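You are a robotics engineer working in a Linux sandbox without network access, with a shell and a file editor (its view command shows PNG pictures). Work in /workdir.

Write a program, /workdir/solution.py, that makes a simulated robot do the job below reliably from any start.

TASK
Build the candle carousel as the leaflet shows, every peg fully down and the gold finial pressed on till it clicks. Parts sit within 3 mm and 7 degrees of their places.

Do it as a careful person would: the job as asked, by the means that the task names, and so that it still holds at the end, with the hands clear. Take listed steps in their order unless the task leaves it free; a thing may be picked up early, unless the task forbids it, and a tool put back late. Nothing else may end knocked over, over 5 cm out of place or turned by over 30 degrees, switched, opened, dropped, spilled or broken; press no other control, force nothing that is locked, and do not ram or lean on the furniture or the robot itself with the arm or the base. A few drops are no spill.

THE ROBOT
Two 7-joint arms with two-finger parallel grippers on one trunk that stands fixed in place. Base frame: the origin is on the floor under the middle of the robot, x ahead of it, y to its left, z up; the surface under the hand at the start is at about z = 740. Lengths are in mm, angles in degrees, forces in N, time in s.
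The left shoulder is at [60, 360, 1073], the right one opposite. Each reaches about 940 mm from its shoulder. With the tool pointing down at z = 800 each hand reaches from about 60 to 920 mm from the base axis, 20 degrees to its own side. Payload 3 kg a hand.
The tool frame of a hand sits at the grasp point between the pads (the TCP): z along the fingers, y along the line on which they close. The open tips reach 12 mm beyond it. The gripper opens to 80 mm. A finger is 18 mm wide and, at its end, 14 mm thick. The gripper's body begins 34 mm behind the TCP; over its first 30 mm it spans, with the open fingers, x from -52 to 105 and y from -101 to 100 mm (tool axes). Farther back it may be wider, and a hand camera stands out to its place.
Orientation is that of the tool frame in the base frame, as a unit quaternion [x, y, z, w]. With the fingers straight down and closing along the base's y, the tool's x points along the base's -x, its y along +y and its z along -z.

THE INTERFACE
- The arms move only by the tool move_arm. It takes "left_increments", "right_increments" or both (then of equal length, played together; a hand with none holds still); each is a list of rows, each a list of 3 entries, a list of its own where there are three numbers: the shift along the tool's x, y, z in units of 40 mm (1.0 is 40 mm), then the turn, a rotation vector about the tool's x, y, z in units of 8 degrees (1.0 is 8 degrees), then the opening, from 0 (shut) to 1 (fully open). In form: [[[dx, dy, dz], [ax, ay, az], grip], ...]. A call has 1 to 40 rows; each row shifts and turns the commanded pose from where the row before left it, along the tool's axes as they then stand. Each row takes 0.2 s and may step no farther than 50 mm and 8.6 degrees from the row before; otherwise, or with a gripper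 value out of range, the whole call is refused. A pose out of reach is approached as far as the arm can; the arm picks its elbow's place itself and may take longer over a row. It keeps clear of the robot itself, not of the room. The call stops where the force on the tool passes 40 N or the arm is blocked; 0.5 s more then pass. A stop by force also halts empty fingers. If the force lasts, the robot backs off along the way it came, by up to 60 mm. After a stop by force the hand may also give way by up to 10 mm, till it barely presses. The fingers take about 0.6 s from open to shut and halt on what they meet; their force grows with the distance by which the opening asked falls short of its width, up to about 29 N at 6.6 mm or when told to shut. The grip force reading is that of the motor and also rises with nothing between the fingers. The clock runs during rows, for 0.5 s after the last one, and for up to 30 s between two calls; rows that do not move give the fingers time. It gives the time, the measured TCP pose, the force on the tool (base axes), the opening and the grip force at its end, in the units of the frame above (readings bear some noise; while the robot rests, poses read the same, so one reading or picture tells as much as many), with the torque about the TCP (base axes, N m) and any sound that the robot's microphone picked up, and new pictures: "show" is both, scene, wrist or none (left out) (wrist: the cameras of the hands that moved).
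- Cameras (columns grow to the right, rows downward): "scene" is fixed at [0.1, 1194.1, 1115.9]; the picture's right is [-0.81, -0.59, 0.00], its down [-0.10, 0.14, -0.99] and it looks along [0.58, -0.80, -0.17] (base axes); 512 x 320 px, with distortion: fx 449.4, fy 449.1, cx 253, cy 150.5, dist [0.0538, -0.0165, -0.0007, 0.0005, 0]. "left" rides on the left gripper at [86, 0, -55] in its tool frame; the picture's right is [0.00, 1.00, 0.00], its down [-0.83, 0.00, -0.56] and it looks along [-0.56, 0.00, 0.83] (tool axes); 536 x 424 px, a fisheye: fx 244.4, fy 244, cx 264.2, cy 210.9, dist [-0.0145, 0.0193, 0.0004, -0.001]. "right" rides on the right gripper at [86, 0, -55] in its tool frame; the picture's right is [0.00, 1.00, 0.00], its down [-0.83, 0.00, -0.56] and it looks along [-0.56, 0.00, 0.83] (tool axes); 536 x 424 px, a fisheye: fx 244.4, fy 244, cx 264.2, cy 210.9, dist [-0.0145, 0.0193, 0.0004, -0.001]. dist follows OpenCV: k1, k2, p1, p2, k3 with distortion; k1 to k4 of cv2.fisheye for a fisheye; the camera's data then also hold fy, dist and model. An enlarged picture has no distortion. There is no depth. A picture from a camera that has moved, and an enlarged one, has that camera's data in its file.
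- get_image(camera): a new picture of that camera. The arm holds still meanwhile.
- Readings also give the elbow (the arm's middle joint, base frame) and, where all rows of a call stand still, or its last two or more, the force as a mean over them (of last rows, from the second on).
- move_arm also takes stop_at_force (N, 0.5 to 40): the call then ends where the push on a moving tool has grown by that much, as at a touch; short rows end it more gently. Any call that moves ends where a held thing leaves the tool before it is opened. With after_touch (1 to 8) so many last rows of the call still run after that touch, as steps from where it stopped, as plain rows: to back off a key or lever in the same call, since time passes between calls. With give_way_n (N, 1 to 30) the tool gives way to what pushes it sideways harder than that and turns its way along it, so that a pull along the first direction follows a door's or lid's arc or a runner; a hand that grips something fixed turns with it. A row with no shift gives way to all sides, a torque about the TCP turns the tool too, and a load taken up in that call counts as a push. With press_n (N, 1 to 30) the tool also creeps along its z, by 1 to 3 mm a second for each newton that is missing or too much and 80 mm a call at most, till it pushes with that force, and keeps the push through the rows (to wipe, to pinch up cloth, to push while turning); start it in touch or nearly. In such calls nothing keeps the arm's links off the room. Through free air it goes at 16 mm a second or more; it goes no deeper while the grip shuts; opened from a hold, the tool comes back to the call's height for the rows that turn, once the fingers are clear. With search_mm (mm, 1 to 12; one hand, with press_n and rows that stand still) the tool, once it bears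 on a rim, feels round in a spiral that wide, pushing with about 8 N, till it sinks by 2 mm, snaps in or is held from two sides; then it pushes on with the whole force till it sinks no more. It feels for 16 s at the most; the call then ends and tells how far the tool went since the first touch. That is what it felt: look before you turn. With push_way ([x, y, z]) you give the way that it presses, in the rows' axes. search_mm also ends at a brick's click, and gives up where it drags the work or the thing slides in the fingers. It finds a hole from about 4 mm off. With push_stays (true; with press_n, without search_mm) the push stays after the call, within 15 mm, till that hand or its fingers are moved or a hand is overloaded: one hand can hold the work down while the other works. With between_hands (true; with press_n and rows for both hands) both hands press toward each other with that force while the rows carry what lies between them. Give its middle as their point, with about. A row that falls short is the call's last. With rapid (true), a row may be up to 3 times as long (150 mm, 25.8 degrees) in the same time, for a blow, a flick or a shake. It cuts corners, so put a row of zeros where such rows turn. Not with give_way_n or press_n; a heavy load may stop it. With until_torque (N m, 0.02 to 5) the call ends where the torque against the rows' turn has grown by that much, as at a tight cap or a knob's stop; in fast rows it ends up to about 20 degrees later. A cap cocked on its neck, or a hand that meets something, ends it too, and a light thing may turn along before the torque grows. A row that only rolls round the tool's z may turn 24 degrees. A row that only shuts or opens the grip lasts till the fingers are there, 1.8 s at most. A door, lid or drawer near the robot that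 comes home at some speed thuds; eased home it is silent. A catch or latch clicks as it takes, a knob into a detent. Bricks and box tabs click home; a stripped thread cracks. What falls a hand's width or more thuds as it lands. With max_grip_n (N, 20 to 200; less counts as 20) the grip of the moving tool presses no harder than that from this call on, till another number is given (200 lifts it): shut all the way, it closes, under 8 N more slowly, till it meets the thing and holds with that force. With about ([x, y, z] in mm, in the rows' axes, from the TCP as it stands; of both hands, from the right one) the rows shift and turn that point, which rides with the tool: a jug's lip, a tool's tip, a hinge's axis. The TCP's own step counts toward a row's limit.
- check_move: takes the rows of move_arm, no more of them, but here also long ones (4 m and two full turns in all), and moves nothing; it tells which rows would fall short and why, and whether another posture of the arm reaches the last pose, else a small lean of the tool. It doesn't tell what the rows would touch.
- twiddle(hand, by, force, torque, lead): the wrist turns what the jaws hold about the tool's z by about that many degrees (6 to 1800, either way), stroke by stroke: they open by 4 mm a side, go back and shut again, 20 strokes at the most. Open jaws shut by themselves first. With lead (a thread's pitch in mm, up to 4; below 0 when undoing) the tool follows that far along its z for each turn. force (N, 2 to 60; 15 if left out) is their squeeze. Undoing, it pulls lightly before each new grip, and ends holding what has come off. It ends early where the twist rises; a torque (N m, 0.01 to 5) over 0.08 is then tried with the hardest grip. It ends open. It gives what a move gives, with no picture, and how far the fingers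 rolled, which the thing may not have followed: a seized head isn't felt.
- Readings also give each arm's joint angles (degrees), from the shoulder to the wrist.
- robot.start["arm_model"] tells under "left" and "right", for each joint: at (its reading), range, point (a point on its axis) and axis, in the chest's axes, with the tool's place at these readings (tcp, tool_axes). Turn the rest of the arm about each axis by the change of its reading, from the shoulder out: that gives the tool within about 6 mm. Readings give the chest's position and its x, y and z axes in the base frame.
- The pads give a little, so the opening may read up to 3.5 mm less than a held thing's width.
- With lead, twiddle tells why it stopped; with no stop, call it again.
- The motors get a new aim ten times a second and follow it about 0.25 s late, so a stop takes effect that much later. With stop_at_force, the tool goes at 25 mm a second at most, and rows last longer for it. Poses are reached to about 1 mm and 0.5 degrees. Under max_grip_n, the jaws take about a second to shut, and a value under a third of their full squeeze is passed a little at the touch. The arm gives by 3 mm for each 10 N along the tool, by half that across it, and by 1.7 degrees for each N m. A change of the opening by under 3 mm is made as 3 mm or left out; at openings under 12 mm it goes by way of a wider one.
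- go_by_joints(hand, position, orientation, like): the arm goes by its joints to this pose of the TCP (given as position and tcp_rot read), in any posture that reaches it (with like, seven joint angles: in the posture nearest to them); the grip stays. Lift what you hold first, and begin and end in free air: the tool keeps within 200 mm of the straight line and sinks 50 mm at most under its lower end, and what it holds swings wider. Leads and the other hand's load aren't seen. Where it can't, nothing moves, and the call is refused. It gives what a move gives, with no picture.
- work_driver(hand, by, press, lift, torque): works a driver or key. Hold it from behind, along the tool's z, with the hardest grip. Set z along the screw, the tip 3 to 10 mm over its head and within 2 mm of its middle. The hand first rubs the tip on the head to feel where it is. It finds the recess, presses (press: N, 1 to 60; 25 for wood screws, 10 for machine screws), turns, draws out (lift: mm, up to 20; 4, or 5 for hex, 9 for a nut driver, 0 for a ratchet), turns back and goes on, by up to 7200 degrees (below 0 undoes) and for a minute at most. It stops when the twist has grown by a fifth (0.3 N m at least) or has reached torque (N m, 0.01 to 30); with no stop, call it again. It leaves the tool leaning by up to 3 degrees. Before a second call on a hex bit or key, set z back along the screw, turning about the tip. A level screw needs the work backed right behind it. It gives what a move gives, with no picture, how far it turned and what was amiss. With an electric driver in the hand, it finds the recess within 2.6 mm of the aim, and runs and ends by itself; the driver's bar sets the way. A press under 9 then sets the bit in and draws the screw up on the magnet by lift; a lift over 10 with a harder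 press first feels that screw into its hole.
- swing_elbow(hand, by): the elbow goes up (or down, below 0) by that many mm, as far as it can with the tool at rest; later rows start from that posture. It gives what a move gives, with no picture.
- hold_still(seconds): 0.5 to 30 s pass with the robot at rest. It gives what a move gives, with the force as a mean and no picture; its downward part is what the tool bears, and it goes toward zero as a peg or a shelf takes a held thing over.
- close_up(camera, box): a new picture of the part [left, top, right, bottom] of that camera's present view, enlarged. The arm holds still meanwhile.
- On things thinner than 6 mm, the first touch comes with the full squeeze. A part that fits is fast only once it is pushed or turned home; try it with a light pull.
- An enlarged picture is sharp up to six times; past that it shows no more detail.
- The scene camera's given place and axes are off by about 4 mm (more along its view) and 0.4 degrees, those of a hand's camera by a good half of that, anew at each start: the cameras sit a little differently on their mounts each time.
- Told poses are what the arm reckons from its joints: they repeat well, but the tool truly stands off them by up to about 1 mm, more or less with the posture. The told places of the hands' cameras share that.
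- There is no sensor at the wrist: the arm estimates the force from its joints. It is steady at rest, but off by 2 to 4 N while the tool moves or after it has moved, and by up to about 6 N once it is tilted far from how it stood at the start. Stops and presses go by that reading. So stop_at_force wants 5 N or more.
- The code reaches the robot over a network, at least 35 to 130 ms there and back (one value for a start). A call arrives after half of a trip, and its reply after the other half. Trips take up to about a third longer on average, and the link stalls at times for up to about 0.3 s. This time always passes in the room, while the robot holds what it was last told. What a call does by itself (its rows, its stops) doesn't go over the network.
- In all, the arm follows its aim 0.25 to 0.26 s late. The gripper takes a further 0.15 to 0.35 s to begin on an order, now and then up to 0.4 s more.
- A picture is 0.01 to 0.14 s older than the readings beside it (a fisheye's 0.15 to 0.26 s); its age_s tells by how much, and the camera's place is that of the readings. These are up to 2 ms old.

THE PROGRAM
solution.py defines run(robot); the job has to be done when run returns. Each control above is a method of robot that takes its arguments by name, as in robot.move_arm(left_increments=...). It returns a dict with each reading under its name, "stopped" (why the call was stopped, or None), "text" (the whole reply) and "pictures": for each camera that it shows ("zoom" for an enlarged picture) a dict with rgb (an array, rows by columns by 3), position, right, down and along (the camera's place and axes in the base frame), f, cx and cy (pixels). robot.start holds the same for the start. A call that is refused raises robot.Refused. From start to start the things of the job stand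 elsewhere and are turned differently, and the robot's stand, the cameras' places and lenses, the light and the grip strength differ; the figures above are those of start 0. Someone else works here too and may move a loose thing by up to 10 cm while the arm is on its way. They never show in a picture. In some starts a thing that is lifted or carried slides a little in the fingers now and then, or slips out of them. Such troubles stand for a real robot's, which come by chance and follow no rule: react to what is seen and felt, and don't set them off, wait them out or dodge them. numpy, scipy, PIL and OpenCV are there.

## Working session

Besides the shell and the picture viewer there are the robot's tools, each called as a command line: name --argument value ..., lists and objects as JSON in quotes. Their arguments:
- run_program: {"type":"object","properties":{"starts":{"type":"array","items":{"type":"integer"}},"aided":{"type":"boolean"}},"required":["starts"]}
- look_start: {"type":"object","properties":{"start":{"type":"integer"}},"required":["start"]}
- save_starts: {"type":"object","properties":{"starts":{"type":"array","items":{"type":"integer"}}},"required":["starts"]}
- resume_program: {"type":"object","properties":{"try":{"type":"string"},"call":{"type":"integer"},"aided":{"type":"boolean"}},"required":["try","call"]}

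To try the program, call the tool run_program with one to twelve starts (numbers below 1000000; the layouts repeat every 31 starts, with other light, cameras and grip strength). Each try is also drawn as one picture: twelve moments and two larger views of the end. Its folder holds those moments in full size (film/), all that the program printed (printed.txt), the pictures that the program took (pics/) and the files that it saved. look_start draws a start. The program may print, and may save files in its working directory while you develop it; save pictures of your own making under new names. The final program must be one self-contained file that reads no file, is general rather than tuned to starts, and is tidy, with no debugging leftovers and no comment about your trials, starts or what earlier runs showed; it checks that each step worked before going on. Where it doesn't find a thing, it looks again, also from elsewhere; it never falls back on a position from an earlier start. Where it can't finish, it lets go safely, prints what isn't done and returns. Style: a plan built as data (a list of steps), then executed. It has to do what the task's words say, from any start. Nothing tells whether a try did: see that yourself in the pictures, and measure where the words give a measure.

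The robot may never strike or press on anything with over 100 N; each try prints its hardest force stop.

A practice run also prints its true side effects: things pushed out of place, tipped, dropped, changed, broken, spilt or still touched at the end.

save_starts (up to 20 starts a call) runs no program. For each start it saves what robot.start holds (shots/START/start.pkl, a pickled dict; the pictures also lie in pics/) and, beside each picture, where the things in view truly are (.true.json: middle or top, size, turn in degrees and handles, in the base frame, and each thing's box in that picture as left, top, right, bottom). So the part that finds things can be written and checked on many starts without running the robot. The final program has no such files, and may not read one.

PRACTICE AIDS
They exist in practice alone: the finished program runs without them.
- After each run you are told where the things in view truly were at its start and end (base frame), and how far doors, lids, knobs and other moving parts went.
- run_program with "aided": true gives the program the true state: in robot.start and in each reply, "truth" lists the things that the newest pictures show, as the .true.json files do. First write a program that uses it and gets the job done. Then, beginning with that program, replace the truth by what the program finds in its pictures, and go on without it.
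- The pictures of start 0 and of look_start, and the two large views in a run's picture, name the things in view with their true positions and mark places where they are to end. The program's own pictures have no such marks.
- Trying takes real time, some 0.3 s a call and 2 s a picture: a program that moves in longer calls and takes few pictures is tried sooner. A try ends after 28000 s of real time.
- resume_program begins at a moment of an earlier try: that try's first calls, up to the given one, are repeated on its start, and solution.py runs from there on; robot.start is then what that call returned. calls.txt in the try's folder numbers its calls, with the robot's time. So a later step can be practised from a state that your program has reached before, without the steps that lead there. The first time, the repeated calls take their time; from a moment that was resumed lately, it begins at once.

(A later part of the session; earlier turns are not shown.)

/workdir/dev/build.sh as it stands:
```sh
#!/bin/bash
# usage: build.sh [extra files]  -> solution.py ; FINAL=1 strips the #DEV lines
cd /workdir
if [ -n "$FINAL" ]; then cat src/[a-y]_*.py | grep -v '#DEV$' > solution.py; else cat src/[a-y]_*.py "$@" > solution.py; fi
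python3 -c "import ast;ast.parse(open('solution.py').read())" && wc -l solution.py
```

```bash
cd /workdir && cat src/l_build.py dev/dbg.py dev/resume.py
```

```text
# ---------------------------------------------------------------- building

def plinth_move(scene, arms):
    """The slide that takes the plinth to where both arms reach all round it, clear of everything else."""
    (plinth,) = scene.all(PLINTH)
    free = cv2.distanceTransform(np.uint8(Room(scene.but(plinth)).maps[0] < TABLE + 1), cv2.DIST_L2, 5)
    on_table = cv2.distanceTransform(scene.table, cv2.DIST_L2, 5)
    moves = np.mgrid[-170:41:5, -150:151:5, 0:1].reshape(3, -1).T
    track = plinth.T[:3, 3] + moves[:, None] * np.linspace(0, 1, 12)[:, None]
    ends = track[:, -1]
    beyond = np.max([norm((ends - arm.shoulder)[:, :2], axis=1) for arm in arms], 0) - 720
    cost = np.maximum(beyond, 0) + 0.1 * norm(moves, axis=1) + 0.3 * np.maximum(125 - free[cells(ends)], 0)
    for thing in scene.all(HUB, FINIAL, VANE):
        cost += 0.3 * np.maximum(190 - norm((ends - thing.middle)[:, :2], axis=1), 0)
    cost[(free[cells(track)].min(1) < min(102, free[cells(plinth.T[:3, 3])])) | (on_table[cells(ends)] < 97)] = np.inf
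    cost[norm(moves, axis=1) == 0] -= 12
    return pose(at=moves[cost.argmin()] * np.isfinite(cost.min()))


class Workshop(Surveyor):
    """The two arms as they take the parts and set them in."""

    def __init__(self, robot):
        super().__init__(robot)
        self.wanted = SAME    # the seat that the part in the hand is meant for

    def draw_near(self):
        """Slides the plinth by a cup to a good place."""
        scene, (plinth,), grips = self.scene, self.scene.all(PLINTH), grips_of(PLINTH)
        move, ways = plinth_move(scene, self.arms), []
        tools = (plinth.T @ likenesses(PLINTH))[None] @ grips['tool'][:, None]
        room, around = Room(scene.but(plinth)), Room(scene.but())
        for arm in self.arms:
            cost = room.cost(arm, move @ tools, grips, room.cost(arm, tools, grips, 0, around))
            ways.append((cost.min(), arm, inv(plinth.T) @ tools.reshape(-1, 4, 4)[cost.argmin()]))
        cost, arm, grip = min(ways, key=lambda way: way[0])
        if norm(move[:3, 3]) < 10 or not np.isfinite(cost):
            return
        arm.opening = 33
        views = self.look(arm, raised(plinth.T @ grip, 45), round_of((plinth.T @ grip)[:3, 3], 45))
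        if not self.locate_base(plinth, views):
            raise Trouble('the plinth is not where it was')
        tool = plinth.T @ grip
        if not self.close_on(arm, tool, 21, 3):
            raise Trouble('the fingers missed the plinth')
        start = arm.told()
        arm.go(move @ arm.aim, move @ arm.aim, pace=12)
        plinth.T = pose(at=(arm.told() - start)[:3, 3] * (1, 1, 0)) @ plinth.T
        arm.fingers(33)
        arm.go(raised(arm.aim, 30), pace=15)

    # Taking

    def fetch(self, step):
        """Takes up a part for the step, after a close look at it."""
        scene, grasp, seen = self.scene, None, []
        for _ in range(8):
            things = scene.all(step.kind, state='loose')
            strays = [t for t in things if norm((t.middle - scene.all(PLINTH)[0].middle)[:2]) < 100]
            last, grasp = grasp, Planner(scene, self.arms, step).choose(strays or things, grasp)
            if grasp is None:
                thing = next((t for t in strays or things if seen.count(t) < 2), None)
                if thing is None:
                    break
                arm = self.arms[int(thing.middle[1] < 0)]
                arm.opening, hover = 80, arm.station(thing.middle, 190)
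            else:
                arm, thing, self.wanted = grasp.arm, grasp.thing, grasp.seat
                if last and last.thing is thing and last.arm is arm and apart(last.tool, grasp.tool)[1] < 35:
                    return self.take(grasp)
                arm.opening, hover = grasp.grip['opening'] + 10, raised(grasp.tool @ shift(z=-APPROACH), 25)
                arm.trying = grasp.tool
            seen.append(thing)
            if not scene.review(thing, self.look(arm, hover, round_of(thing.points[::20], 10))):
                thing.state = 'lost'
                scene.ghosts.append(thing)
                raise Trouble(f'a {step.kind.name} is not where it was')
        raise Trouble(f'there is no way to take a {step.kind.name}')

    def close_on(self, arm, tool, width, leeway):
        """Brings the fingers in along their line and shuts them; tells whether they hold something that wide."""
        near, opening = tool @ shift(z=-APPROACH), arm.opening
        over = raised(near, max(arm.aim[2, 3] - near[2, 3], 0))
        self.travel(arm, over)
        arm.go(near, near, pace=24)
        any(arm.go(tool, tool, pace=3, stop_at_force=8) for _ in range(2))
        if apart(arm.told(), tool)[0] < 2.5:
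            arm.fingers(0)
            if max(width - 3, 0.7) < arm.width() < width + leeway:
                return True
            arm.fingers(opening)
        arm.go(near, over, pace=12)
        return False

    def take(self, grasp):
        arm, thing, hold = grasp.arm, grasp.thing, grasp.grip.copy()
        arm.opening, arm.trying = hold['opening'], grasp.tool
        if not self.close_on(arm, grasp.tool, hold['width'], hold['opening'] - hold['width'] - 5):
            raise Trouble(f'the fingers missed a {thing.kind.name}')
        miss = shift(*(inv(grasp.tool) @ arm.told())[:3, 3] * (1, 0, 1))
        hold['tool'], hold['held'] = hold['tool'] @ miss, hold['held'] @ miss
        arm.load, arm.hold, thing.state, thing.base = thing, hold, 'held', None
        arm.go(raised(arm.aim, 16), pace=6)
        arm.go(*[raised(arm.aim, 30)] * 2, pace=24)
        self.check_grip(arm, arm.zoom(carry(arm.told() @ inv(hold['held']), thing.kind.points)))

    def check_grip(self, arm, view):
        """Sees how the part sits in the fingers; a grip that is not as it should be no longer counts as firm."""
        hold, shape, view = arm.hold, arm.load.kind.shape, view.within(view.tool)
        slack, wide = (0.2, 0.1, 0.3, 2, 2, 2), (1.5, 0.1, 3, 2, 8, 2) if hold['firm'] else (3, 0.5, 3, 10, 10, 10)
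        guesses = [hold['held']] + [hold['tool']] * bool(apart(hold['held'], hold['tool'])[1] > 4)
        score, T = max((locate(shape, inv(P), [view], NOTHING, slack, wide, P[:3, 3]) for P in guesses), key=lambda r: r[0])
        LOG.append((arm.load.kind.name, score, hold['held'] @ T, f'grip w{arm.width()}'))  #DEV
        if score > 0.2:
            hold['tool'] = hold['held'] = inv(T)
        hold['firm'] &= score > 0.2 and abs(arm.width() + 0.5 - hold['width']) < 2.2
        arm.load.T = arm.told() @ inv(hold['held'])

    # Changing the grip

    def lay_down(self, arm, T):
        """Lets go of the part on the table."""
        if T is None:
            raise Trouble(f'there is no room to lay down a {arm.load.kind.name}')
        tool = arm.trying = T @ arm.hold['held']
        self.travel(arm, raised(tool, 15))
        arm.lower(tool[2, 3], 8, 4)
        thing, arm.load = arm.load, None
        thing.state, thing.T = 'loose', T
        arm.fingers(min(arm.hold['opening'] + 4, 80))
        arm.go(arm.aim @ shift(z=-APPROACH), pace=8)

    def hand_over(self, giver, meeting, grip):
        """Passes the part to the other hand."""
        taker, thing = self.other(giver), giver.load
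        giver.trying, taker.opening = meeting, grip['opening']
        self.travel(giver, meeting)
        self.check_grip(giver, giver.zoom(carry(giver.told() @ inv(giver.hold['held']), thing.kind.points)))
        tool = taker.trying = thing.T @ grip['held']
        self.fly(taker, taker.drawn_in(tool @ shift(z=-130)))
        try:
            taker.go(*[tool @ shift(z=-35)] * 3, pace=24)
            view = taker.zoom(round_of(thing.points[::20], 5))
            fingers = place_planes(giver.told(), hand_shape(round(giver.width())).solids)
            score, T = locate(thing.kind.shape, thing.T, [view], fingers, (1, 1, 1, 1.5, 1.5, 1.5), (2, 2, 2, 2, 2, 2))
            LOG.append((thing.kind.name, score, pose(at=carry(T, grip['held'][:3, 3]) - tool[:3, 3]) @ pose((T @ inv(thing.T))[:3, :3]), 'meeting'))  #DEV
            tool = (T if score > 0.25 else thing.T) @ grip['held']
            taker.go(*[tool @ shift(z=-APPROACH)] * 2)
            if any(taker.go(tool, tool, pace=3, stop_at_force=8) for _ in range(2)):
                taker.fingers(0)
            if abs(taker.width() - grip['width']) > 3:
                taker.fingers(grip['opening'])
                raise Trouble(f'the {taker.side} hand did not get hold of the {thing.kind.name}')
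            giver.load, taker.load, taker.hold = None, thing, grip.copy()
            giver.fingers(giver.hold['opening'])
        finally:
            leaver = giver if taker.load else taker
            leaver.go(leaver.aim @ shift(z=-30), pace=10)
            leaver.go(leaver.drawn_in(leaver.aim @ shift(z=-100)))
        self.check_grip(taker, taker.zoom(carry(taker.told() @ inv(grip['held']), thing.kind.points)))

    # Setting in

    def locate_base(self, base, views):
        """Corrects the pose of a base, with the help of what is built on it; tells whether the pictures show it."""
        scene, shape, (plinth,) = self.scene, Shape(), self.scene.all(PLINTH)
        group = [t for t in scene.but() if t.rests_on(base) and t.kind is not VANE]
        for thing in group:
            shape.include(thing.kind.shape, inv(base.T) @ thing.T)
        solids = solids_of(scene.but(*group), base.middle)
        score, T = locate(shape, base.T, views, solids, (2, 2, 0.7, 0.2, 0.2, 3), (5, 5, 0.7, 0.2, 0.2, 8))
        LOG.append((base.kind.name, score, pose(at=(T - base.T)[:3, 3]) @ pose((T @ inv(base.T))[:3, :3]), 'base'))  #DEV
        if score > 0.2:
            scene.move(plinth, pose(at=(T - base.T)[:3, 3] * (1, 1, 0)) @ plinth.T)
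            scene.move(base, pose(at=T[:3, 3]) @ turn('z', heading(T)))
        return score > 0.2

    def line_up(self, arm, step, seat):
        """Holds the part over its seat and looks at both; gives the seat as it then shows."""
        kind, (base,) = step.kind, self.scene.all(step.base)
        mouth = carry(seat, (0, 0, kind.points[:, 2].min() + step.depth))
        above = raised(seat, step.depth + step.gap)
        views = self.look(arm, above @ arm.hold['held'], np.vstack([round_of(mouth, 28), carry(above, kind.points)]))
        self.check_grip(arm, views[-1])
        for view in views:
            view.hand = np.concatenate([view.hand, place_planes(view.tool @ inv(arm.hold['held']), kind.shape.solids)])
        before = seats_of(self.scene, step)
        if not self.locate_base(base, views):
            self.scan(base.middle, len(arm.failures))
            raise Trouble(f'the {base.kind.name} is not where it was')
        k = apart(before, seat)[0].argmin()
        return seats_of(self.scene, step)[k] @ inv(before[k]) @ seat

    def feel_in(self, arm, step, seat):
        """Lowers the part into its seat, trying a little to each side where it meets a rim; tells whether it is down."""
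        tool = seat @ arm.hold['held']
        level, height = tool[2, 3], step.depth + 3
        arm.go(*[raised(tool, arm.aim[2, 3] - level)] * 2, raised(tool, height), pace=24)
        for x, y in np.vstack([[0, 0], ring(1.3, 6)]):
            start = shift(x, y, height) @ tool
            arm.go(raised(arm.aim, start[2, 3] - arm.aim[2, 3]), start, start, start)
            height = arm.lower(level - 4, 8) - level
            LOG.append((step.kind.name, height, pose(at=(arm.told() - tool)[:3, 3]), 'down'))  #DEV
            if height < (step.depth if step.clicks else 0) + 2.5:
                break
            height += 4
        else:
            return False
        arm.heard = ''
        height = arm.lower(level - 4 - step.push / 3, step.push) - level
        LOG.append((step.kind.name, height, pose(at=(arm.told() - tool)[:3, 3]), 'pushed ' + arm.heard))  #DEV
        return 'snap' in arm.heard if step.clicks else height < 2.5

    def square_up(self, arm, step, seat):
        """With the part that is in it, turns a base that spins freely to the heading that the leaflet shows."""
        (base,), (plinth,) = self.scene.all(step.base), self.scene.all(PLINTH)
        own = next((s.seats[0] for s in PLAN if s.kind is step.base), SAME)
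        off = wrap(heading(plinth.T @ own) - heading(base.T), 360 / base.kind.fold)
        if abs(off) < 1 or norm((seat - base.T)[:2, 3]) < 5:
            return seat
        change = spin(off * UP, base.T[:3, 3])
        arm.go(raised(arm.aim, 1), *[change @ raised(arm.aim, 1)] * 3, pace=2)
        self.scene.move(base, change @ base.T)
        return change @ seat

    def is_seated(self, thing, seat, views):
        """Whether the pictures show a part in its seat."""
        shape, solids = thing.kind.shape, solids_of(self.scene.but(thing), seat[:3, 3])
        score, T = locate(shape, seat, views, solids, (0.7, 0.7, 2, 3, 3, 3), (1, 1, 4, 4, 4, 4), np.zeros(3))
        LOG.append((thing.kind.name, score, pose(at=(T - seat)[:3, 3]) @ pose((T @ inv(seat))[:3, :3]), 'seated'))  #DEV
        thing.T = T
        return score > 0.2 and norm((T - seat)[:3, 3]) < 3 and angle(T[:3, 2], UP) < 7

    def set_in(self, arm, step, seat):
        """Sets the part that is held into a seat, lets go and checks that it stays there."""
        thing, arm.trying = arm.load, seat @ arm.hold['held']
        for attempt in range(2):
            seat = self.line_up(arm, step, seat)
            if not arm.hold['firm'] or Planner(self.scene, self.arms, step).seat_for(arm, seat) is None:
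                raise Trouble(f'the {step.kind.name} has shifted in the fingers')
            if self.feel_in(arm, step, seat):
                break
            arm.go(raised(arm.aim, step.depth + step.gap), pace=8)
        else:
            arm.hold['firm'] = False
            raise Trouble(f'the {step.kind.name} did not go in')
        seat = self.square_up(arm, step, seat)
        arm.load, thing.state, thing.T = None, 'loose', seat
        arm.fingers(min(arm.width() + 10, 80))
        arm.go(*[raised(arm.aim, 35)] * 3, pace=12)
        if not self.is_seated(thing, seat, [arm.zoom(round_of(thing.points[::20], 6))]):
            raise Trouble(f'the {step.kind.name} is not fully in its seat')
        thing.state, thing.T, (thing.base,) = 'built', seat, self.scene.all(step.base)

    # The steps

    def advance(self, step):
        """Does the next thing that a step needs."""
        scene, arm = self.scene, self.holder()
        if arm is None:
            if scene.all(step.kind, state='lost') or not scene.all(step.kind, state='loose'):
                self.look_for(step.kind)
            if not scene.all(step.kind, state='loose'):
                raise Trouble(f'a {step.kind.name} was not found')
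            return self.fetch(step)
        planner = Planner(scene, self.arms, step)
        if (seat := planner.seat_for(arm, self.wanted)) is not None:
            return self.set_in(arm, step, seat)
        if (T := planner.laying(arm, final=True)) is not None:
            return self.lay_down(arm, T)
        if way := planner.handover(arm):
            return self.hand_over(arm, *way)
        return self.lay_down(arm, planner.laying(arm))

    def attempt(self, action, *arguments):
        """Does something; if it goes wrong, says so and has the arms avoid that pose. Tells whether it went well."""
        for arm in self.arms:
            arm.trying = None
        try:
            action(*arguments)
        except Trouble as trouble:
            print(f'{trouble}.')
            LOG.append((str(trouble), 0, SAME, 'TROUBLE'))  #DEV
            for arm in self.arms:
                arm.failures += [arm.trying] * (arm.trying is not None)
            return False
        return True

    def missing(self, step):
        return step.kind.count - len(self.scene.all(step.kind, state='built'))

    def build(self, step):
        """Works at a step till it is done or has gone wrong too often; tells whether it is done."""
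        troubles = 0
        for _ in range(12 + 8 * step.kind.count):
            if self.missing(step) and troubles < 8 + step.kind.count:
                troubles += not self.attempt(self.advance, step)
        return not self.missing(step)

    def put_away(self):
        """Lays down what a hand still holds."""
        if arm := self.holder():
            step = next(step for step in PLAN if step.kind is arm.load.kind)
            self.lay_down(arm, Planner(self.scene, self.arms, step).laying(arm))


def run(robot):
    work = Workshop(robot)
    if work.attempt(work.survey):
        any(work.attempt(work.draw_near) for _ in range(2))
        all(work.build(step) for step in PLAN)
    any(work.attempt(work.put_away) for _ in range(3))
    for arm in work.arms:
        work.attempt(work.park, arm)
    undone = [f'{work.missing(step)} x {step.kind.name}' for step in PLAN if work.missing(step)]
    print('Not set in: ' + ', '.join(undone) + '.' if undone else 'The carousel is built.')


# ---- dev hooks
import pickle, traceback, base64, zlib, time
np.set_printoptions(precision=2, suppress=True, linewidth=200)
RESUME = None
#RESUME#
KN = {k.name: k for k in FITTINGS + PARTS}
class Spy:
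    def __init__(s, robot): s.r, s.n, s.start, s.Refused = robot, 0, robot.start, robot.Refused
    def __getattr__(s, name):
        def call(**kw):
            try: out = getattr(s.r, name)(**kw)
            except s.Refused as e:
                log(f'  REFUSED {name} {e}'); s.n += 1; raise
            s.n += 1
            if 'truth' in out: s.truth = out['truth']
            if name in ('move_arm', 'hold_still', 'go_by_joints'):
                side = kw.get('hand', 'left' if 'left_increments' in kw else 'right'); opts = {k: v for k, v in kw.items() if 'incr' not in k and k != 'push_way' and name != 'go_by_joints'}
                snd = [f'{k}={out[k]}' for k in out if 'sound' in k or 'heard' in k]
                log(f"  #{s.n} t{out['t']} {side[0]} n{len(kw.get(side + '_increments', []))} {np.array(out[side + '_position'])} F{np.array(out[side + '_ft_force'])} w{out[side + '_width']} {opts or ''} {(out['stopped'] or '')[:60]} {' '.join(snd)}" + (' JOINTS' if name == 'go_by_joints' else ''), 1 if snd or name == 'go_by_joints' else 2)
                if snd or out['stopped']: log('     ' + out['text'].replace('\n', ' | ')[:900], 3)
            return out
        return call
def log(text, level=1):
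    open('log.txt', 'a').write(f'{level} {text}\n')
class Log(list):
    def append(s, x):
        n, score, T, tag = x
        if tag is not False: log(f'    {tag if tag is not True else "found"} {n} {score:.2f} {T[:3, 3].round(1)} {rotation_of(T).round(1)}')
LOG = Log()
def state_of(w):
    th = w.scene.things; ix = lambda t: None if t is None else th.index(t)
    return dict(table=np.packbits(w.scene.table), things=[(t.kind.name, t.T, t.state, ix(t.base)) for t in th], wanted=w.wanted,
                arms=[(a.mount, a.opening, ix(a.load), None if a.hold is None else {k: np.array(a.hold[k]) for k in GRIP.names}) for a in w.arms])
def hold_of(g):
    if g is None or not isinstance(g, dict): return None
    h = np.zeros(1, GRIP)[0]
    for k in g: h[k] = g[k]
    return h
def restore(w, d):
    w.scene.table = np.unpackbits(d['table']).reshape(CELLS); th = w.scene.things = [Thing(KN[n], T, st) for n, T, st, b in d['things']]
    w.wanted = d.get('wanted', SAME)
    for t, r in zip(th, d['things']): t.base = None if r[3] is None else th[r[3]]
    for a, (m, o, l, g) in zip(w.arms, d['arms']): a.mount, a.opening, a.load, a.hold = m, o, None if l is None else th[l], hold_of(g)
def hook(spy):
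    def checkpoint(name):
        real = getattr(Workshop, name)
        def f(self, *a, **k):
            spy.w = self
            if name != 'survey': pickle.dump(state_of(self), open(f'cp{spy.n}.pkl', 'wb'))
            extra = ''
            if name == 'take': g = a[0]; extra = f"{g.arm.side} {g.thing.kind.name} at {g.thing.middle.round()} tilt {angle(g.tool[:3, 2], -UP):.0f} twist {apart(g.grip['tool'], g.grip['held'])[1]:.0f} w{g.grip['width']} firm {g.grip['firm']} {g.grip['held'][:3, 3]}"
            if name == 'set_in': extra = f"{a[2][:3, 3].round()} tilt {angle((a[2] @ a[0].hold['held'])[:3, 2], -UP):.0f} blind {blindness(a[1], a[0].hold):.1f}"
            if name == 'lay_down' and a[1] is not None: extra = f"{a[1][:3, 3].round()} z {a[1][:3, 2]}"
            log(f'CP {spy.n} {name} {[x.kind.name for x in a if hasattr(x, "kind")] or ""} {extra} real {time.time() - T0:.0f}')
            if name == 'survey' and RESUME: return restore(self, RESUME[1])
            if name == 'draw_near' and RESUME and (self.scene.all(*PARTS, state='built') or self.holder()): return
            return real(self, *a, **k)
        setattr(Workshop, name, f)
    for name in ('survey', 'fetch', 'take', 'draw_near', 'set_in', 'hand_over', 'lay_down', 'look_for', 'scan', 'inspect'):
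        if hasattr(Workshop, name): checkpoint(name)
    for name in ('zoom', 'sheet'):
        def wrap_(real):
            def f(self, *a):
                v = real(self, *a)
                pic = dict(v.picture, rgb=np.uint8(np.clip(v.picture['rgb'], 0, 255)))
                if not (v.tool is not None and getattr(self, 'tiling', 0)):
                    pickle.dump((pic, v.T, v.hand, v.tool, self.side, state_of(spy.w)), open(f'v{spy.n}{"s" if v.tool is None else ""}.pkl', 'wb'))
                    log(f'  #{spy.n} picture', 2)
                return v
            def g(self, *a):
                self.tiling = 1
                try: return f(self, *a)
                finally: self.tiling = 0
            return f if name == 'zoom' else g
        setattr(Arm, name, wrap_(getattr(Arm, name)))
T0 = time.time()
real_run = run
def run(robot):
    global RESUME
    spy = Spy(robot)
    if RESUME:
        RESUME = pickle.loads(zlib.decompress(base64.b64decode(RESUME))); spy.n = RESUME[0]; spy.start = {**spy.hold_still(seconds=0.5), **RESUME[2]}
    pickle.dump(spy.start, open('start.pkl', 'wb'))
    hook(spy)
    try:
        if 'experiment' in globals():
            w = Workshop(spy); w.survey(); experiment(w, spy)
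        else:
            real_run(spy)
    except Exception:
        log(traceback.format_exc()); print(traceback.format_exc()[-600:])
    pickle.dump(state_of(spy.w), open('end.pkl', 'wb')); print('built', len(spy.w.scene.all(*PARTS, state='built')), 'real', round(time.time() - T0))
import sys,pickle,zlib,base64,subprocess,os,numpy as np
# usage: resume.py run_dir call [extra]  -> solution.py with the checkpoint embedded
run=f'/workdir/runs/{sys.argv[1]}'
d=pickle.load(open(f'{run}/cp{sys.argv[2]}.pkl','rb'))
st=pickle.load(open(f'{run}/start.pkl' if os.path.exists(f'{run}/start.pkl') else f'/workdir/shots/{sys.argv[1].split("start")[1]}/start.pkl','rb'))
st={k:st[k] for k in ('arm_model','chest position','chest axes','pictures')}
st['pictures']={k:dict(v,rgb=np.zeros_like(v['rgb'])) for k,v in st['pictures'].items()}
s=open('/workdir/dev/dbg.py').read().replace('#RESUME#','RESUME = '+repr(base64.b64encode(zlib.compress(pickle.dumps((int(sys.argv[2]),d,st))))))
open('/tmp/dbg_r.py','w').write(s); subprocess.run(['/workdir/dev/build.sh','/tmp/dbg_r.py']+sys.argv[3:])
```

```bash
cd /workdir && grep '^1' runs/019_start11/log.txt | grep -v ' False \| True ' | cut -c1-190 | head -170
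```

```text
1 CP 0 survey   real 0
1     calibrate pads 0.84 [ 0.3  0.7 -2.4] [-0.  0.  0.]
1     calibrate pads 0.78 [ 4.4 -0.7 -5.7] [ 0.  0. -0.]
1     correct right tray 0.36 [ 722.  -319.6  741.7] [ 0.5  0.6 -4.4]
1     correct left tray 0.57 [711.8 273.8 739.9] [-0.3  0.  -0.4]
1     correct plinth 0.70 [774.2  -0.2 740. ] [-0.   0.6 10.9]
1 CP 56 draw_near   real 196
1     base plinth 0.60 [ 2.4 -0.8 -2.2] [-0.4 -0.4 -0.2]
1     TROUBLE the fingers missed the plinth 0.00 [0. 0. 0.] [0. 0. 0.]
1 CP 66 draw_near   real 217
1     base plinth 0.59 [-0.1  0.4 -0. ] [-0.3  0.2  0.1]
1     TROUBLE the fingers missed the plinth 0.00 [0. 0. 0.] [0. 0. 0.]
1 CP 74 fetch ['turntable']  real 232
1     review turntable 0.72 [889.5 364.2 739. ] [ -0.   -0.  -48.6]
1     grip w5.4 turntable 0.69 [0.8 0.3 0.8] [ 0.1 -0.4 -0.4]
1 CP 90 set_in ['turntable'] [777.  -1. 746.] tilt 15 blind 4.1 real 265
1     grip w5.4 turntable 0.67 [-0.2 -0.1  0.2] [-0.1  0.1  0.1]
1     base plinth 0.47 [ 0.7 -0.2  1.2] [ 0.   0.2 -0.2]
1     down turntable 0.15 [0.4 0.2 0.2] [0. 0. 0.]
1     pushed  turntable 0.15 [0.7 0.  0.2] [0. 0. 0.]
1     seated turntable 0.70 [ 0.4 -0.3  0.7] [-0.2  0.1  0.3]
1 CP 103 fetch ['snowman']  real 299
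1     review snowman 0.73 [702.  399.9 748.4] [ 1.6 -0.2 -1. ]
1     grip w18.1 snowman 0.62 [ 0.6  0.6 -0.4] [ 0.8 -2.6 -3.3]
1 CP 116 set_in ['snowman'] [787.  27. 762.] tilt 42 blind 0.0 real 326
1     grip w18.1 snowman 0.45 [-0.1 -0.2 -0. ] [-0.2  0.2  0. ]
1     base turntable 0.48 [-0.  -0.7  0.6] [-0.  -0.   0.3]
1     down snowman -0.29 [ 0.4  0.3 -0.3] [0. 0. 0.]
1     pushed  snowman -0.39 [ 0.6  0.4 -0.4] [0. 0. 0.]
1     seated snowman 0.46 [0.4 0.3 1.1] [-2.5  0.3  0. ]
1 CP 129 fetch ['snowman']  real 359
1     review snowman 0.68 [844.  241.3 748.3] [ -0.2  -0.3 -13.8]
1     grip w18.4 snowman 0.57 [-0.2 -0.5 -0.3] [-0.7  0.2  1.1]
1 CP 142 set_in ['snowman'] [748.  -7. 763.] tilt 30 blind 0.0 real 384
1     grip w18.4 snowman 0.47 [-0.3 -0.2 -0.1] [-0.2  0.4 -0.3]
1     base turntable 0.37 [ 1.  2. -0.] [-0.1  0.1  0.1]
1     down snowman -0.51 [-0.4 -0.2 -0.5] [0. 0. 0.]
1     pushed  snowman -0.61 [-0.3 -0.4 -0.6] [0. 0. 0.]
1     seated snowman 0.55 [ 0.1 -0.   1.1] [ 0.2 -1.3  0. ]
1 CP 155 fetch ['snowman']  real 421
1     review snowman 0.62 [749.4 358.6 760.7] [ 99.8  47.9 -93.9]
1     review snowman 0.63 [749.2 357.9 760.9] [  97.7   58.2 -101.4]
1     TROUBLE the fingers missed a snowman 0.00 [0. 0. 0.] [0. 0. 0.]
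1 CP 173 fetch ['snowman']  real 461
1     review snowman 0.04 [737.7 360.4 770.1] [ 94.   49.8 -74.3]
1     again snowman 0.22 [736.3 315.1 784. ] [-127.1  -23.1   93.4]
1     TROUBLE a snowman is not where it was 0.00 [0. 0. 0.] [0. 0. 0.]
1 CP 179 look_for   real 476
1 CP 179 scan   real 476
1     correct left tray 0.67 [711.8 273.8 739.9] [-0.2 -0.  -0.5]
1 CP 195 fetch ['snowman']  real 509
1     review snowman 0.76 [696.6 306.  760.7] [-120.5   13.5  113. ]
1     review snowman 0.73 [696.4 306.3 760.6] [-118.4   10.   112.2]
1     grip w59.1 snowman 0.67 [ 0.2 -0.5 -0.3] [-1.3  0.2 -0.6]
1 CP 214 lay_down  [662.  80. 754.] z [-1.    0.   -0.07] real 556
1 CP 220 fetch ['snowman']  real 568
1     review snowman 0.76 [661.4  81.8 752.7] [-96.2 -52.   90.7]
1     grip w18.4 snowman 0.69 [ 1.7  0.2 -0.7] [ 0.2 -0.6  6.4]
1 CP 236 set_in ['snowman'] [798. -22. 763.] tilt 44 blind 0.0 real 600
1     grip w18.4 snowman 0.49 [-0.2 -0.  -0.1] [ 0.   0.4 -0.3]
1     base turntable 0.50 [-1.7 -0.1 -0.7] [-0.3  0.1 -1.1]
1     down snowman 0.06 [ 1.1 -0.6  0.1] [0. 0. 0.]
1     pushed  snowman -0.74 [ 1.6 -1.  -0.7] [0. 0. 0.]
1     seated snowman 0.49 [ 0.2 -0.1  0.3] [0.5 0.1 0. ]
1 CP 249 fetch ['pillar']  real 634
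1     review pillar 0.85 [596.8 365.3 749.9] [0.  0.2 4. ]
1     review pillar 0.83 [651.7 364.7 749.6] [0.1 0.1 8.3]
1     review pillar 0.85 [597.  365.4 750.2] [-0.1  0.3  9.3]
1     grip w15.9 pillar 0.69 [-0.   0.1 -1.6] [0.  1.2 0.1]
1 CP 277 set_in ['pillar'] [732.  52. 747.] tilt 16 blind 0.0 real 689
1     grip w15.9 pillar 0.62 [ 0.1 -0.1 -0.1] [-0.1 -0.1 -0. ]
1     base plinth 0.47 [ 0.6 -1.4  0.8] [-0.1  0.2 -0.5]
1     down pillar 0.08 [ 0.4 -0.6  0.1] [0. 0. 0.]
1     pushed  pillar -0.22 [ 0.9 -1.  -0.2] [0. 0. 0.]
1     seated pillar 0.70 [-0.1 -0.2  0.8] [-0.   0.1  0. ]
1 CP 290 fetch ['pillar']  real 722
1     review pillar 0.86 [651.5 364.3 749. ] [ 0.2 -0.2  6.7]
1     grip w16.2 pillar 0.66 [-0.9  0.1 -0.2] [0.  0.5 0. ]
1 CP 303 set_in ['pillar'] [754. -65. 748.] tilt 16 blind 0.0 real 748
1     grip w15.9 pillar 0.65 [ 0.1 -0.2 -0.1] [-0.1 -0.1  0. ]
1     base plinth 0.35 [ 0.6  0.3 -0.2] [-0.  -0.1 -0.2]
1     down pillar 0.38 [ 0.6 -0.1  0.4] [0. 0. 0.]
1     pushed  pillar 0.28 [ 1.1 -0.3  0.3] [0. 0. 0.]
1     seated pillar 0.75 [-0.  -0.2  0.9] [-0.1 -0.   0. ]
1 CP 316 fetch ['pillar']  real 783
1     review pillar 0.86 [706.8 364.4 749.2] [ -0.1   0.2 -13.4]
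1     grip w15.9 pillar 0.74 [ 0.5 -0.3  0. ] [-0.2 -0.3 -0.1]
1 CP 329 lay_down  [730. 470. 742.] z [0.19 0.18 0.96] real 811
1 CP 335 fetch ['pillar']  real 827
1     review pillar 0.08 [735.7 475.6 741.9] [ -10.6   -5.5 -125. ]
1     again pillar 0.11 [744.1 483.2 739.1] [-0.3 -2.1 -4.2]
1     TROUBLE a pillar is not where it was 0.00 [0. 0. 0.] [0. 0. 0.]
1 CP 341 look_for   real 841
1 CP 341 scan   real 841
1 CP 357 fetch ['pillar']  real 864
1     review pillar 0.86 [732.3 472.2 750.9] [-35.2  85.9  36.6]
1     grip w15.9 pillar 0.78 [ 2.3 -0.3  0.3] [-0.2 -0.4  0.7]
1 CP 370 lay_down  [688. 480. 749.] z [1. 0. 0.] real 889
1 CP 376 fetch ['pillar']  real 901
1     review pillar 0.88 [688.  480.2 750. ] [ 1.2 90.4  0.9]
1     grip w15.9 pillar 0.79 [ 0.6 -0.7  0.1] [-0.5 -0.2  0.1]
1 CP 387 lay_down  [688. 480. 749.] z [1. 0. 0.] real 921
1 CP 391 fetch ['pillar']  real 930
1     review pillar 0.87 [688.2 480.4 749.1] [-1.2 90.1 -0.9]
1     grip w15.9 pillar 0.77 [ 0.3 -0.9 -0. ] [-0.6 -0.4 -0.4]
1 CP 402 lay_down  [688. 480. 749.] z [1. 0. 0.] real 950
1 CP 406 fetch ['pillar']  real 957
1     review pillar 0.89 [688.3 480.4 748.5] [ 1.  89.8  1. ]
1     grip w15.9 pillar 0.76 [-0.9  0.1 -0.2] [ 0.1  0.5 -0. ]
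1 CP 417 lay_down  [688. 480. 749.] z [1. 0. 0.] real 974
1 CP 421 fetch ['pillar']  real 982
1     review pillar 0.86 [688.  481.1 748.5] [ 3.  89.8  2.7]
1     grip w15.9 pillar 0.77 [-0.6  0.7 -0.1] [0.5 0.6 0.1]
1 CP 432 lay_down  [688. 480. 749.] z [1. 0. 0.] real 1001
1 CP 436 fetch ['pillar']  real 1008
1     review pillar 0.85 [687.8 480.2 749.6] [ 3.1 90.2  2.8]
1     grip w15.7 pillar 0.78 [ 0.8 -0.3 -0.1] [-0.2 -0.4  0. ]
1 CP 447 lay_down  [688. 480. 749.] z [1. 0. 0.] real 1027
1 CP 451 fetch ['pillar']  real 1035
1     review pillar 0.88 [688.4 480.5 749.8] [ 1.  90.4  0.7]
1     grip w15.9 pillar 0.74 [ 0.4 -0.1 -0.1] [-0.1 -0.   0. ]
1 CP 462 lay_down  [688. 480. 749.] z [1. 0. 0.] real 1052
1 CP 466 fetch ['pillar']  real 1061
1     review pillar 0.87 [688.  480.4 749.6] [ 4.5 90.2  4.5]
1     grip w15.7 pillar 0.75 [ 0.5 -0.5  0.2] [-0.3 -0.1 -0.2]
1 CP 477 lay_down  [688. 480. 749.] z [1. 0. 0.] real 1082
1 CP 481 fetch ['pillar']  real 1091
1     review pillar 0.88 [688.1 481.  749.3] [ 1.1 90.1  0.6]
1     grip w15.7 pillar 0.76 [-0.1  0.2  0. ] [ 0.1  0.1 -0. ]
1 CP 492 lay_down  [688. 480. 749.] z [1. 0. 0.] real 1115
1     TROUBLE a part slipped out of the left hand 0.00 [0. 0. 0.] [0. 0. 0.]
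1 CP 493 look_for   real 1118
1 CP 493 scan   real 1118
1 CP 509 fetch ['pillar']  real 1144
1     review pillar 0.80 [786.7 479.9 748.9] [-123.6   -9.   122.3]
1     grip w15.9 pillar 0.71 [-0.3  0.  -0.1] [ 0.   0.8 -0.2]
1 CP 522 lay_down  [703. 443. 749.] z [0.71 0.71 0.  ] real 1175
1 CP 528 fetch ['pillar']  real 1191
1     review pillar 0.86 [703.1 444.  749.2] [-101.3  -39.1  -99.4]
1     grip w15.7 pillar 0.72 [ 3.5  0.  -0.1] [ 0.1 -2.  -0.2]
1 CP 541 lay_down  [703. 443. 749.] z [0.71 0.71 0.  ] real 1216
1 CP 545 fetch ['pillar']  real 1224
1     review pillar 0.85 [702.9 443.9 749.3] [-30.8  87.4  39.6]
1     grip w15.9 pillar 0.77 [ 0.7 -0.5 -0. ] [-0.3 -0.7 -0.4]
1 CP 556 lay_down  [703. 443. 749.] z [0.71 0.71 0.  ] real 1243
1 CP 560 fetch ['pillar']  real 1250
1     review pillar 0.86 [703.2 443.6 748.8] [-34.8  85.2  36.3]
1     grip w15.7 pillar 0.77 [-0.   0.4 -0.2] [ 0.3 -0.1 -0.1]
1 CP 571 lay_down  [703. 443. 749.] z [0.71 0.71 0.  ] real 1271
1 CP 575 fetch ['pillar']  real 1278
1     review pillar 0.85 [703.3 443.7 747.7] [-33.   85.6  37.9]
1     grip w15.7 pillar 0.78 [-1.4  0.  -0.2] [ 0.   0.6 -0.2]
1 CP 586 lay_down  [703. 443. 749.] z [0.71 0.71 0.  ] real 1296
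1 CP 590 fetch ['pillar']  real 1305
1     review pillar 0.85 [703.5 443.6 749.5] [-35.4  85.1  35.1]
1     grip w15.7 pillar 0.75 [0.8 0.  0. ] [ 0.  -0.2 -0.2]
1 CP 601 lay_down  [703. 443. 749.] z [0.71 0.71 0.  ] real 1327
```

```bash
cd /workdir && grep '^[12]' runs/019_start11/log.txt | grep -v ' False \| True ' | cut -c1-190 | awk '/draw_near/{f=1} f{print; n++} n>45{exit}'; grep -A30 '^11' dev/lay.txt | head -20; ls runs/019_start11 | head -30 | tr '\n' ' '
```

```text
1 CP 56 draw_near   real 196
2   #59 t109.0 r n24 [664.5 -20.8 818.9] F[ 2.4 -0.4 -2.2] w33.5   
2   #60 picture
2   #61 t110.6 r n4 [701.6 -13.9 818.8] F[ 0.8  0.  -5. ] w33.5   
2   #62 picture
1     base plinth 0.60 [ 2.4 -0.8 -2.2] [-0.4 -0.4 -0.2]
2   #63 t112.4 r n3 [702.9  -9.  818.8] F[-0.7 -2.3 -1.4] w33.5   
2   #64 t113.6 r n3 [703.1  -8.8 791.9] F[ 3.4 -1.6 -1.5] w33.5   
2   #65 t116.0 r n9 [704.5 -14.1 773.7] F[ 0.9 -0.5 -0.9] w33.2 {'stop_at_force': 8}  
2   #66 t117.6 r n5 [702.6  -8.6 817.9] F[ 1.2  0.4 -3.1] w33.5   
1     TROUBLE the fingers missed the plinth 0.00 [0. 0. 0.] [0. 0. 0.]
1 CP 66 draw_near   real 217
2   #67 t119.3 r n4 [666.4 -21.7 815.3] F[ 0.2  0.2 -0.3] w33.5   
2   #68 picture
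2   #69 t120.8 r n4 [703.  -14.8 815.2] F[-0.1 -0.2 -1.6] w33.5   
2   #70 picture
1     base plinth 0.59 [-0.1  0.4 -0. ] [-0.3  0.2  0.1]
2   #71 t122.6 r n3 [703.2  -8.3 815.7] F[-1.1 -1.7 -4.1] w33.5   
2   #72 t123.6 r n2 [702.7  -8.7 791.9] F[ 1.1  0.4 -2.5] w33.5   
2   #73 t126.0 r n9 [704.  -13.  773.9] F[-2.1  1.1  3.3] w33.2 {'stop_at_force': 8}  
2   #74 t127.4 r n4 [703.   -9.2 815.4] F[ 2.1 -0.3 -2.4] w33.5   
1     TROUBLE the fingers missed the plinth 0.00 [0. 0. 0.] [0. 0. 0.]
1 CP 74 fetch ['turntable']  real 232
2   #77 t133.6 r n24 [ 379.7 -479.7 1079.9] F[ 0.1 -1.6 -2.8] w33.5   
2   #80 t139.4 l n20 [880.4 325.7 909.2] F[-2.1  0.9  1.6] w25.7   
2   #81 picture
2   #82 t140.9 l n4 [883.  363.7 909.8] F[-0.4  0.9  0.1] w25.7   
2   #83 picture
1     review turntable 0.72 [889.5 364.2 739. ] [ -0.   -0.  -48.6]
2   #84 t142.9 l n3 [883.8 364.3 910.2] F[0.3 1.6 0.7] w15.7   
2   #85 t144.1 l n3 [883.2 364.5 883.9] F[-1.6  2.8  1.6] w15.7   
2   #86 t146.5 l n9 [889.1 363.6 861.9] F[-2.5  2.2  2.6] w15.7 {'stop_at_force': 8}  
2   #87 t147.7 l n1 [889.9 364.  861.6] F[-2.1  2.7  2.8] w5.4   
2   #88 t148.9 l n3 [889.4 363.7 877.6] F[-2.1  1.   0.3] w5.4   
2   #89 t150.1 l n3 [889.6 364.  908.6] F[-1.5  0.5 -1. ] w5.4   
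2   #90 picture
1     grip w5.4 turntable 0.69 [0.8 0.3 0.8] [ 0.1 -0.4 -0.4]
1 CP 90 set_in ['turntable'] [777.  -1. 746.] tilt 15 blind 4.1 real 265
2   #93 t154.5 l n15 [742.1 -16.8 924.8] F[-0.6  0.9 -1.4] w5.4   
2   #94 picture
2   #95 t156.0 l n4 [775.7  -0.3 925.5] F[ 0.1  0.9 -0.1] w5.4   
2   #96 picture
1     grip w5.4 turntable 0.67 [-0.2 -0.1  0.2] [-0.1  0.1  0.1]
1     base plinth 0.47 [ 0.7 -0.2  1.2] [ 0.   0.2 -0.2]
2   #97 t158.2 l n4 [776.9  -0.8 884.7] F[-1.3  1.6  0.2] w5.4   
2   #98 t159.6 l n4 [777.   -0.7 884.9] F[-1.3  1.3 -0.8] w5.4   
calls.txt cp103.pkl cp109.pkl cp116.pkl cp129.pkl cp135.pkl cp142.pkl cp155.pkl cp167.pkl cp173.pkl cp179.pkl cp195.pkl cp207.pkl cp214.pkl cp220.pkl cp229.pkl cp236.pkl cp249.pkl cp270.pkl cp277.pkl cp290.pkl cp296.pkl cp303.pkl cp316.pkl cp322.pkl cp329.pkl cp335.pkl cp341.pkl cp357.pkl cp363.pkl 
```

```bash
cd /workdir && ls runs/019_start10 | grep -v '^cp\|^v[0-9]' ; ls runs | tail -8; grep '^[12]' runs/019_start10/log.txt | grep -v ' False \| True ' | cut -c1-200 | awk '/CP 732/{f=1} f{print; n++} n>95{exit}'
```

```text
calls.txt
end.pkl
film
film.png
log.txt
pics
printed.txt
solution.py
start.pkl
014_start10
015_start10
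016_start10
017_start10
018_start10
019_start10
019_start11
019_start3
1 CP 732 fetch ['finial']  real 1982
2   #735 t1073.8 r n35 [ 677.4 -360.2  808.1] F[ 0.4 -1.3 -0.4] w39.8   
2   #736 picture
2   #737 t1075.4 r n4 [ 646.6 -338.   808.1] F[ 0.9 -0.5 -0.8] w39.8   
2   #738 picture
1     review finial 0.68 [ 670.3 -305.2  757.3] [  84.3   57.6 -108.1]
2   #739 t1077.4 r n3 [ 648.2 -337.4  808.1] F[ 0.4  0.1 -0.1] w29.7   
2   #740 t1078.4 r n2 [ 647.8 -337.4  784.1] F[-0.5 -1.3  1.1] w29.7   
2   #741 t1080.9 r n9 [ 655.8 -326.5  767.7] F[ 0.1 -1.   1.3] w29.7 {'stop_at_force': 8}  
2   #742 t1082.1 r n1 [ 655.9 -326.5  767.7] F[ 0.1 -1.   1.3] w19.4   
2   #743 t1083.4 r n3 [ 655.5 -326.3  783.5] F[ 1.2 -2.3  0.8] w19.4   
2   #744 t1084.6 r n3 [ 655.8 -326.2  813.5] F[-0.5 -1.4  0. ] w19.4   
2   #745 picture
1     grip w19.4 finial 0.65 [ 0.1 -0.2  0.6] [-0.3 -0.7 -0.3]
1 CP 745 set_in ['finial'] [631.  15. 894.] tilt 44 blind 0.0 real 2012
2   #748 t1093.9 r n40 [602.8 -11.8 949. ] F[-0.8 -3.2  0.5] w19.4   
2   #749 t1094.9 r n2 [602.7 -11.8 948.8] F[-0.8 -3.2  0.3] w19.4   
2   #750 picture
2   #751 t1096.5 r n4 [634.4   9.  949.4] F[-2.  -2.5  1. ] w19.4   
2   #752 picture
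1     grip w19.4 finial 0.48 [-0.4  0.1 -0. ] [0.2 0.7 0.2]
1     base hub 0.82 [-0.1  0.8 -1.4] [-0.1 -0.   0.1]
2   #753 t1098.6 r n3 [635.2  10.2 931.7] F[-1.7 -3.3  1.9] w19.4   
2   #754 t1100.0 r n4 [635.2   9.9 931.4] F[-1.3 -2.8  1.3] w19.4   
2   #755 t1102.7 r n9 [635.2   9.2 920.7] F[-0.1 -3.6  2.4] w19.4 {'stop_at_force': 8} stopped in row 9 (right hand): the force on the tool changed 
2   #756 t1104.2 r n3 [635.6  10.3 920.8] F[ 0.3 -3.8  1.5] w19.4 {'stop_at_force': 8} stopped in row 3 (right hand): the force on the tool changed 
1     down finial 1.75 [0.7 0.1 1.7] [0. 0. 0.]
1   #757 t1106.6 r n9 [636.9  10.7 915.5] F[-0.3 -2.8 21. ] w20.0 {'stop_at_force': 34}  heard=snap
1   #758 t1108.4 r n6 [637.7   9.8 908. ] F[-1.7 -5.4 30.8] w15.1 {'stop_at_force': 34}  heard=pop
1     pushed snappop finial -11.05 [  2.8  -0.4 -11.1] [0. 0. 0.]
2   #759 t1110.6 r n1 [638.1   9.9 909.3] F[ 0.2 -3.7  0.6] w25.0   
2   #760 t1112.2 r n5 [634.5  10.1 927. ] F[ 0.8 -3.  -1.2] w25.0   
2   #761 picture
1     seated finial 0.54 [ 1.  -0.3  1.8] [ 1.3  0.7 -0. ]
1 CP 761 fetch ['vane']  real 2091
2   #764 t1121.8 r n36 [ 739.3 -207.4  820.2] F[-2.4 -3.  -1.1] w29.0   
2   #765 picture
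2   #766 t1123.3 r n4 [ 701.9 -213.   820.2] F[ 0.3 -1.8 -0.6] w29.0   
2   #767 picture
1     review vane 0.77 [ 697.7 -181.9  764.9] [  2.7   2.9 -81.4]
2   #770 t1127.7 r n7 [ 702.1 -206.3  820.5] F[-1.6 -1.5 -0.2] w19.1   
2   #771 t1128.8 r n2 [ 701.5 -206.5  798.6] F[-1.  -1.4  0.6] w19.1   
2   #772 t1131.2 r n9 [ 701.6 -205.2  775.8] F[-1.3 -0.4  0.6] w19.1 {'stop_at_force': 8}  
2   #773 t1132.4 r n1 [ 701.5 -205.3  775.9] F[-1.4 -0.7  0.7] w8.3   
2   #774 t1133.6 r n3 [ 701.7 -205.6  791.7] F[-0.9 -1.2 -0.3] w8.3   
2   #775 t1134.8 r n3 [ 701.2 -204.8  822.3] F[-1.6 -1.8 -0.5] w8.3   
2   #776 picture
1     grip w8.3 vane 0.59 [ 0.6 -0.2 -0.6] [-0.2 -2.1  0.4]
1 CP 776 set_in ['vane'] [649.  22. 893.] tilt 2 blind 0.0 real 2129
2   #779 t1140.6 r n22 [659.1  64.6 951.6] F[-1.6 -0.7 -0.1] w8.3   
2   #780 picture
2   #781 t1142.3 r n5 [671.   29.1 951.4] F[-1.5 -0.8  0.7] w8.3   
2   #782 picture
1     grip w8.3 vane 0.58 [ 0.1  0.  -0. ] [-0.3 -0.2 -0.2]
1     base hub 0.64 [ 0.6  0.  -0.8] [-0.1  0.   1.9]
2   #783 t1144.6 r n4 [670.8  30.4 919.3] F[-2.1 -0.7  0.7] w8.3   
2   #784 t1146.0 r n4 [670.8  30.4 919.3] F[-1.6 -0.7  0.4] w8.3   
2   #785 t1149.0 r n10 [671.3  30.3 904.3] F[-0.1 -0.4  2.4] w8.3 {'stop_at_force': 8} stopped in row 10 (right hand): the force on the tool change 
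2   #786 t1150.0 r n2 [671.3  31.2 904.2] F[ 1.1 -1.7  7.6] w8.3 {'stop_at_force': 8}  
1     down vane -0.17 [ 0.4  0.8 -0.2] [0. 0. 0.]
2   #787 t1151.3 r n3 [672.   31.3 901.4] F[ 1.2 -0.5 11.4] w8.3 {'stop_at_force': 12}  
2   #788 t1152.5 r n3 [673.4  32.1 899.7] F[ 1.8 -0.6 15.6] w8.3 {'stop_at_force': 12}  
1     pushed  vane -4.67 [ 2.5  1.7 -4.7] [0. 0. 0.]
2   #789 t1153.9 r n4 [673.2  30.3 899.8] F[ 1.3 -0.3 14.3] w8.3   
2   #790 t1156.1 r n1 [673.4  30.  901.1] F[-1.2 -0.9  0. ] w18.4   
2   #791 t1157.7 r n5 [671.9  29.3 926. ] F[-2.  -2.5 -1.2] w18.4   
2   #792 picture
1     seated vane 0.55 [1.1 0.6 4.1] [-4.5  6.4  0.6]
1     TROUBLE the vane is not fully in its seat 0.00 [0. 0. 0.] [0. 0. 0.]
1 CP 792 fetch ['vane']  real 2195
2   #795 t1163.9 r n22 [ 381.8 -480.3 1080.8] F[-0.2 -0.5 -0.1] w18.4   
2   #798 t1170.0 l n19 [662.6  67.  946.4] F[ 0.9 -0.9 -1.2] w29.3   
2   #799 picture
2   #800 t1172.3 l n4 [674.6  31.6 945.7] F[ 1.  -0.1 -0.2] w29.3   
2   #801 picture
1     review vane 0.72 [650.8  24.1 895.2] [-1.3  6.7 18.7]
2   #802 t1174.5 l n3 [675.   32.1 946.1] F[ 0.6  0.  -1.1] w19.4   
2   #803 t1175.7 l n3 [675.   32.1 921.2] F[ 1.  -1.3  0.1] w19.4   
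2   #804 t1178.1 l n9 [672.5  31.  899.1] F[ 0.9 -0.9 -0.3] w19.4 {'stop_at_force': 8}  
2   #805 t1179.1 l n1 [672.5  30.9 899. ] F[ 0.9 -0.9 -0.5] w8.5   
2   #806 t1180.3 l n3 [672.4  30.8 915.4] F[ 0.8  1.1 -2.1] w8.5   
2   #807 t1181.6 l n3 [672.5  30.9 946. ] F[ 1.5  0.2 -0.9] w8.5   
2   #808 picture
1     grip w8.5 vane 0.34 [ 0.1 -0.1 -0.2] [-0.3 -0.7  0.2]
1 CP 808 set_in ['vane'] [628.  -2. 892.] tilt 1 blind 0.0 real 2237
2   #811 t1187.3 l n22 [659.8 -32.3 946.3] F[ 0.9 -0.3 -0.7] w8.5   
2   #812 picture
2   #813 t1189.1 l n5 [622.6 -24.  946.6] F[1.1 0.  0. ] w8.5   
2   #814 picture
1     grip w8.5 vane 0.32 [-0.  -0.   0.1] [-0.6  0.1 -0.1]
1     base hub 0.04 [-0.8  0.3  0. ] [0. 0. 1.]
1 CP 814 scan   real 2258
2   #817 t1195.0 l n21 [ 602.2   80.1 1061.6] F[0.9 0.3 0.2] w8.5   
2   #822 picture
2   #825 t1198.9 l n9 [ 645.4  -48.3 1059.6] F[ 1.4 -0.7 -0.8] w8.5   
2   #830 picture
```

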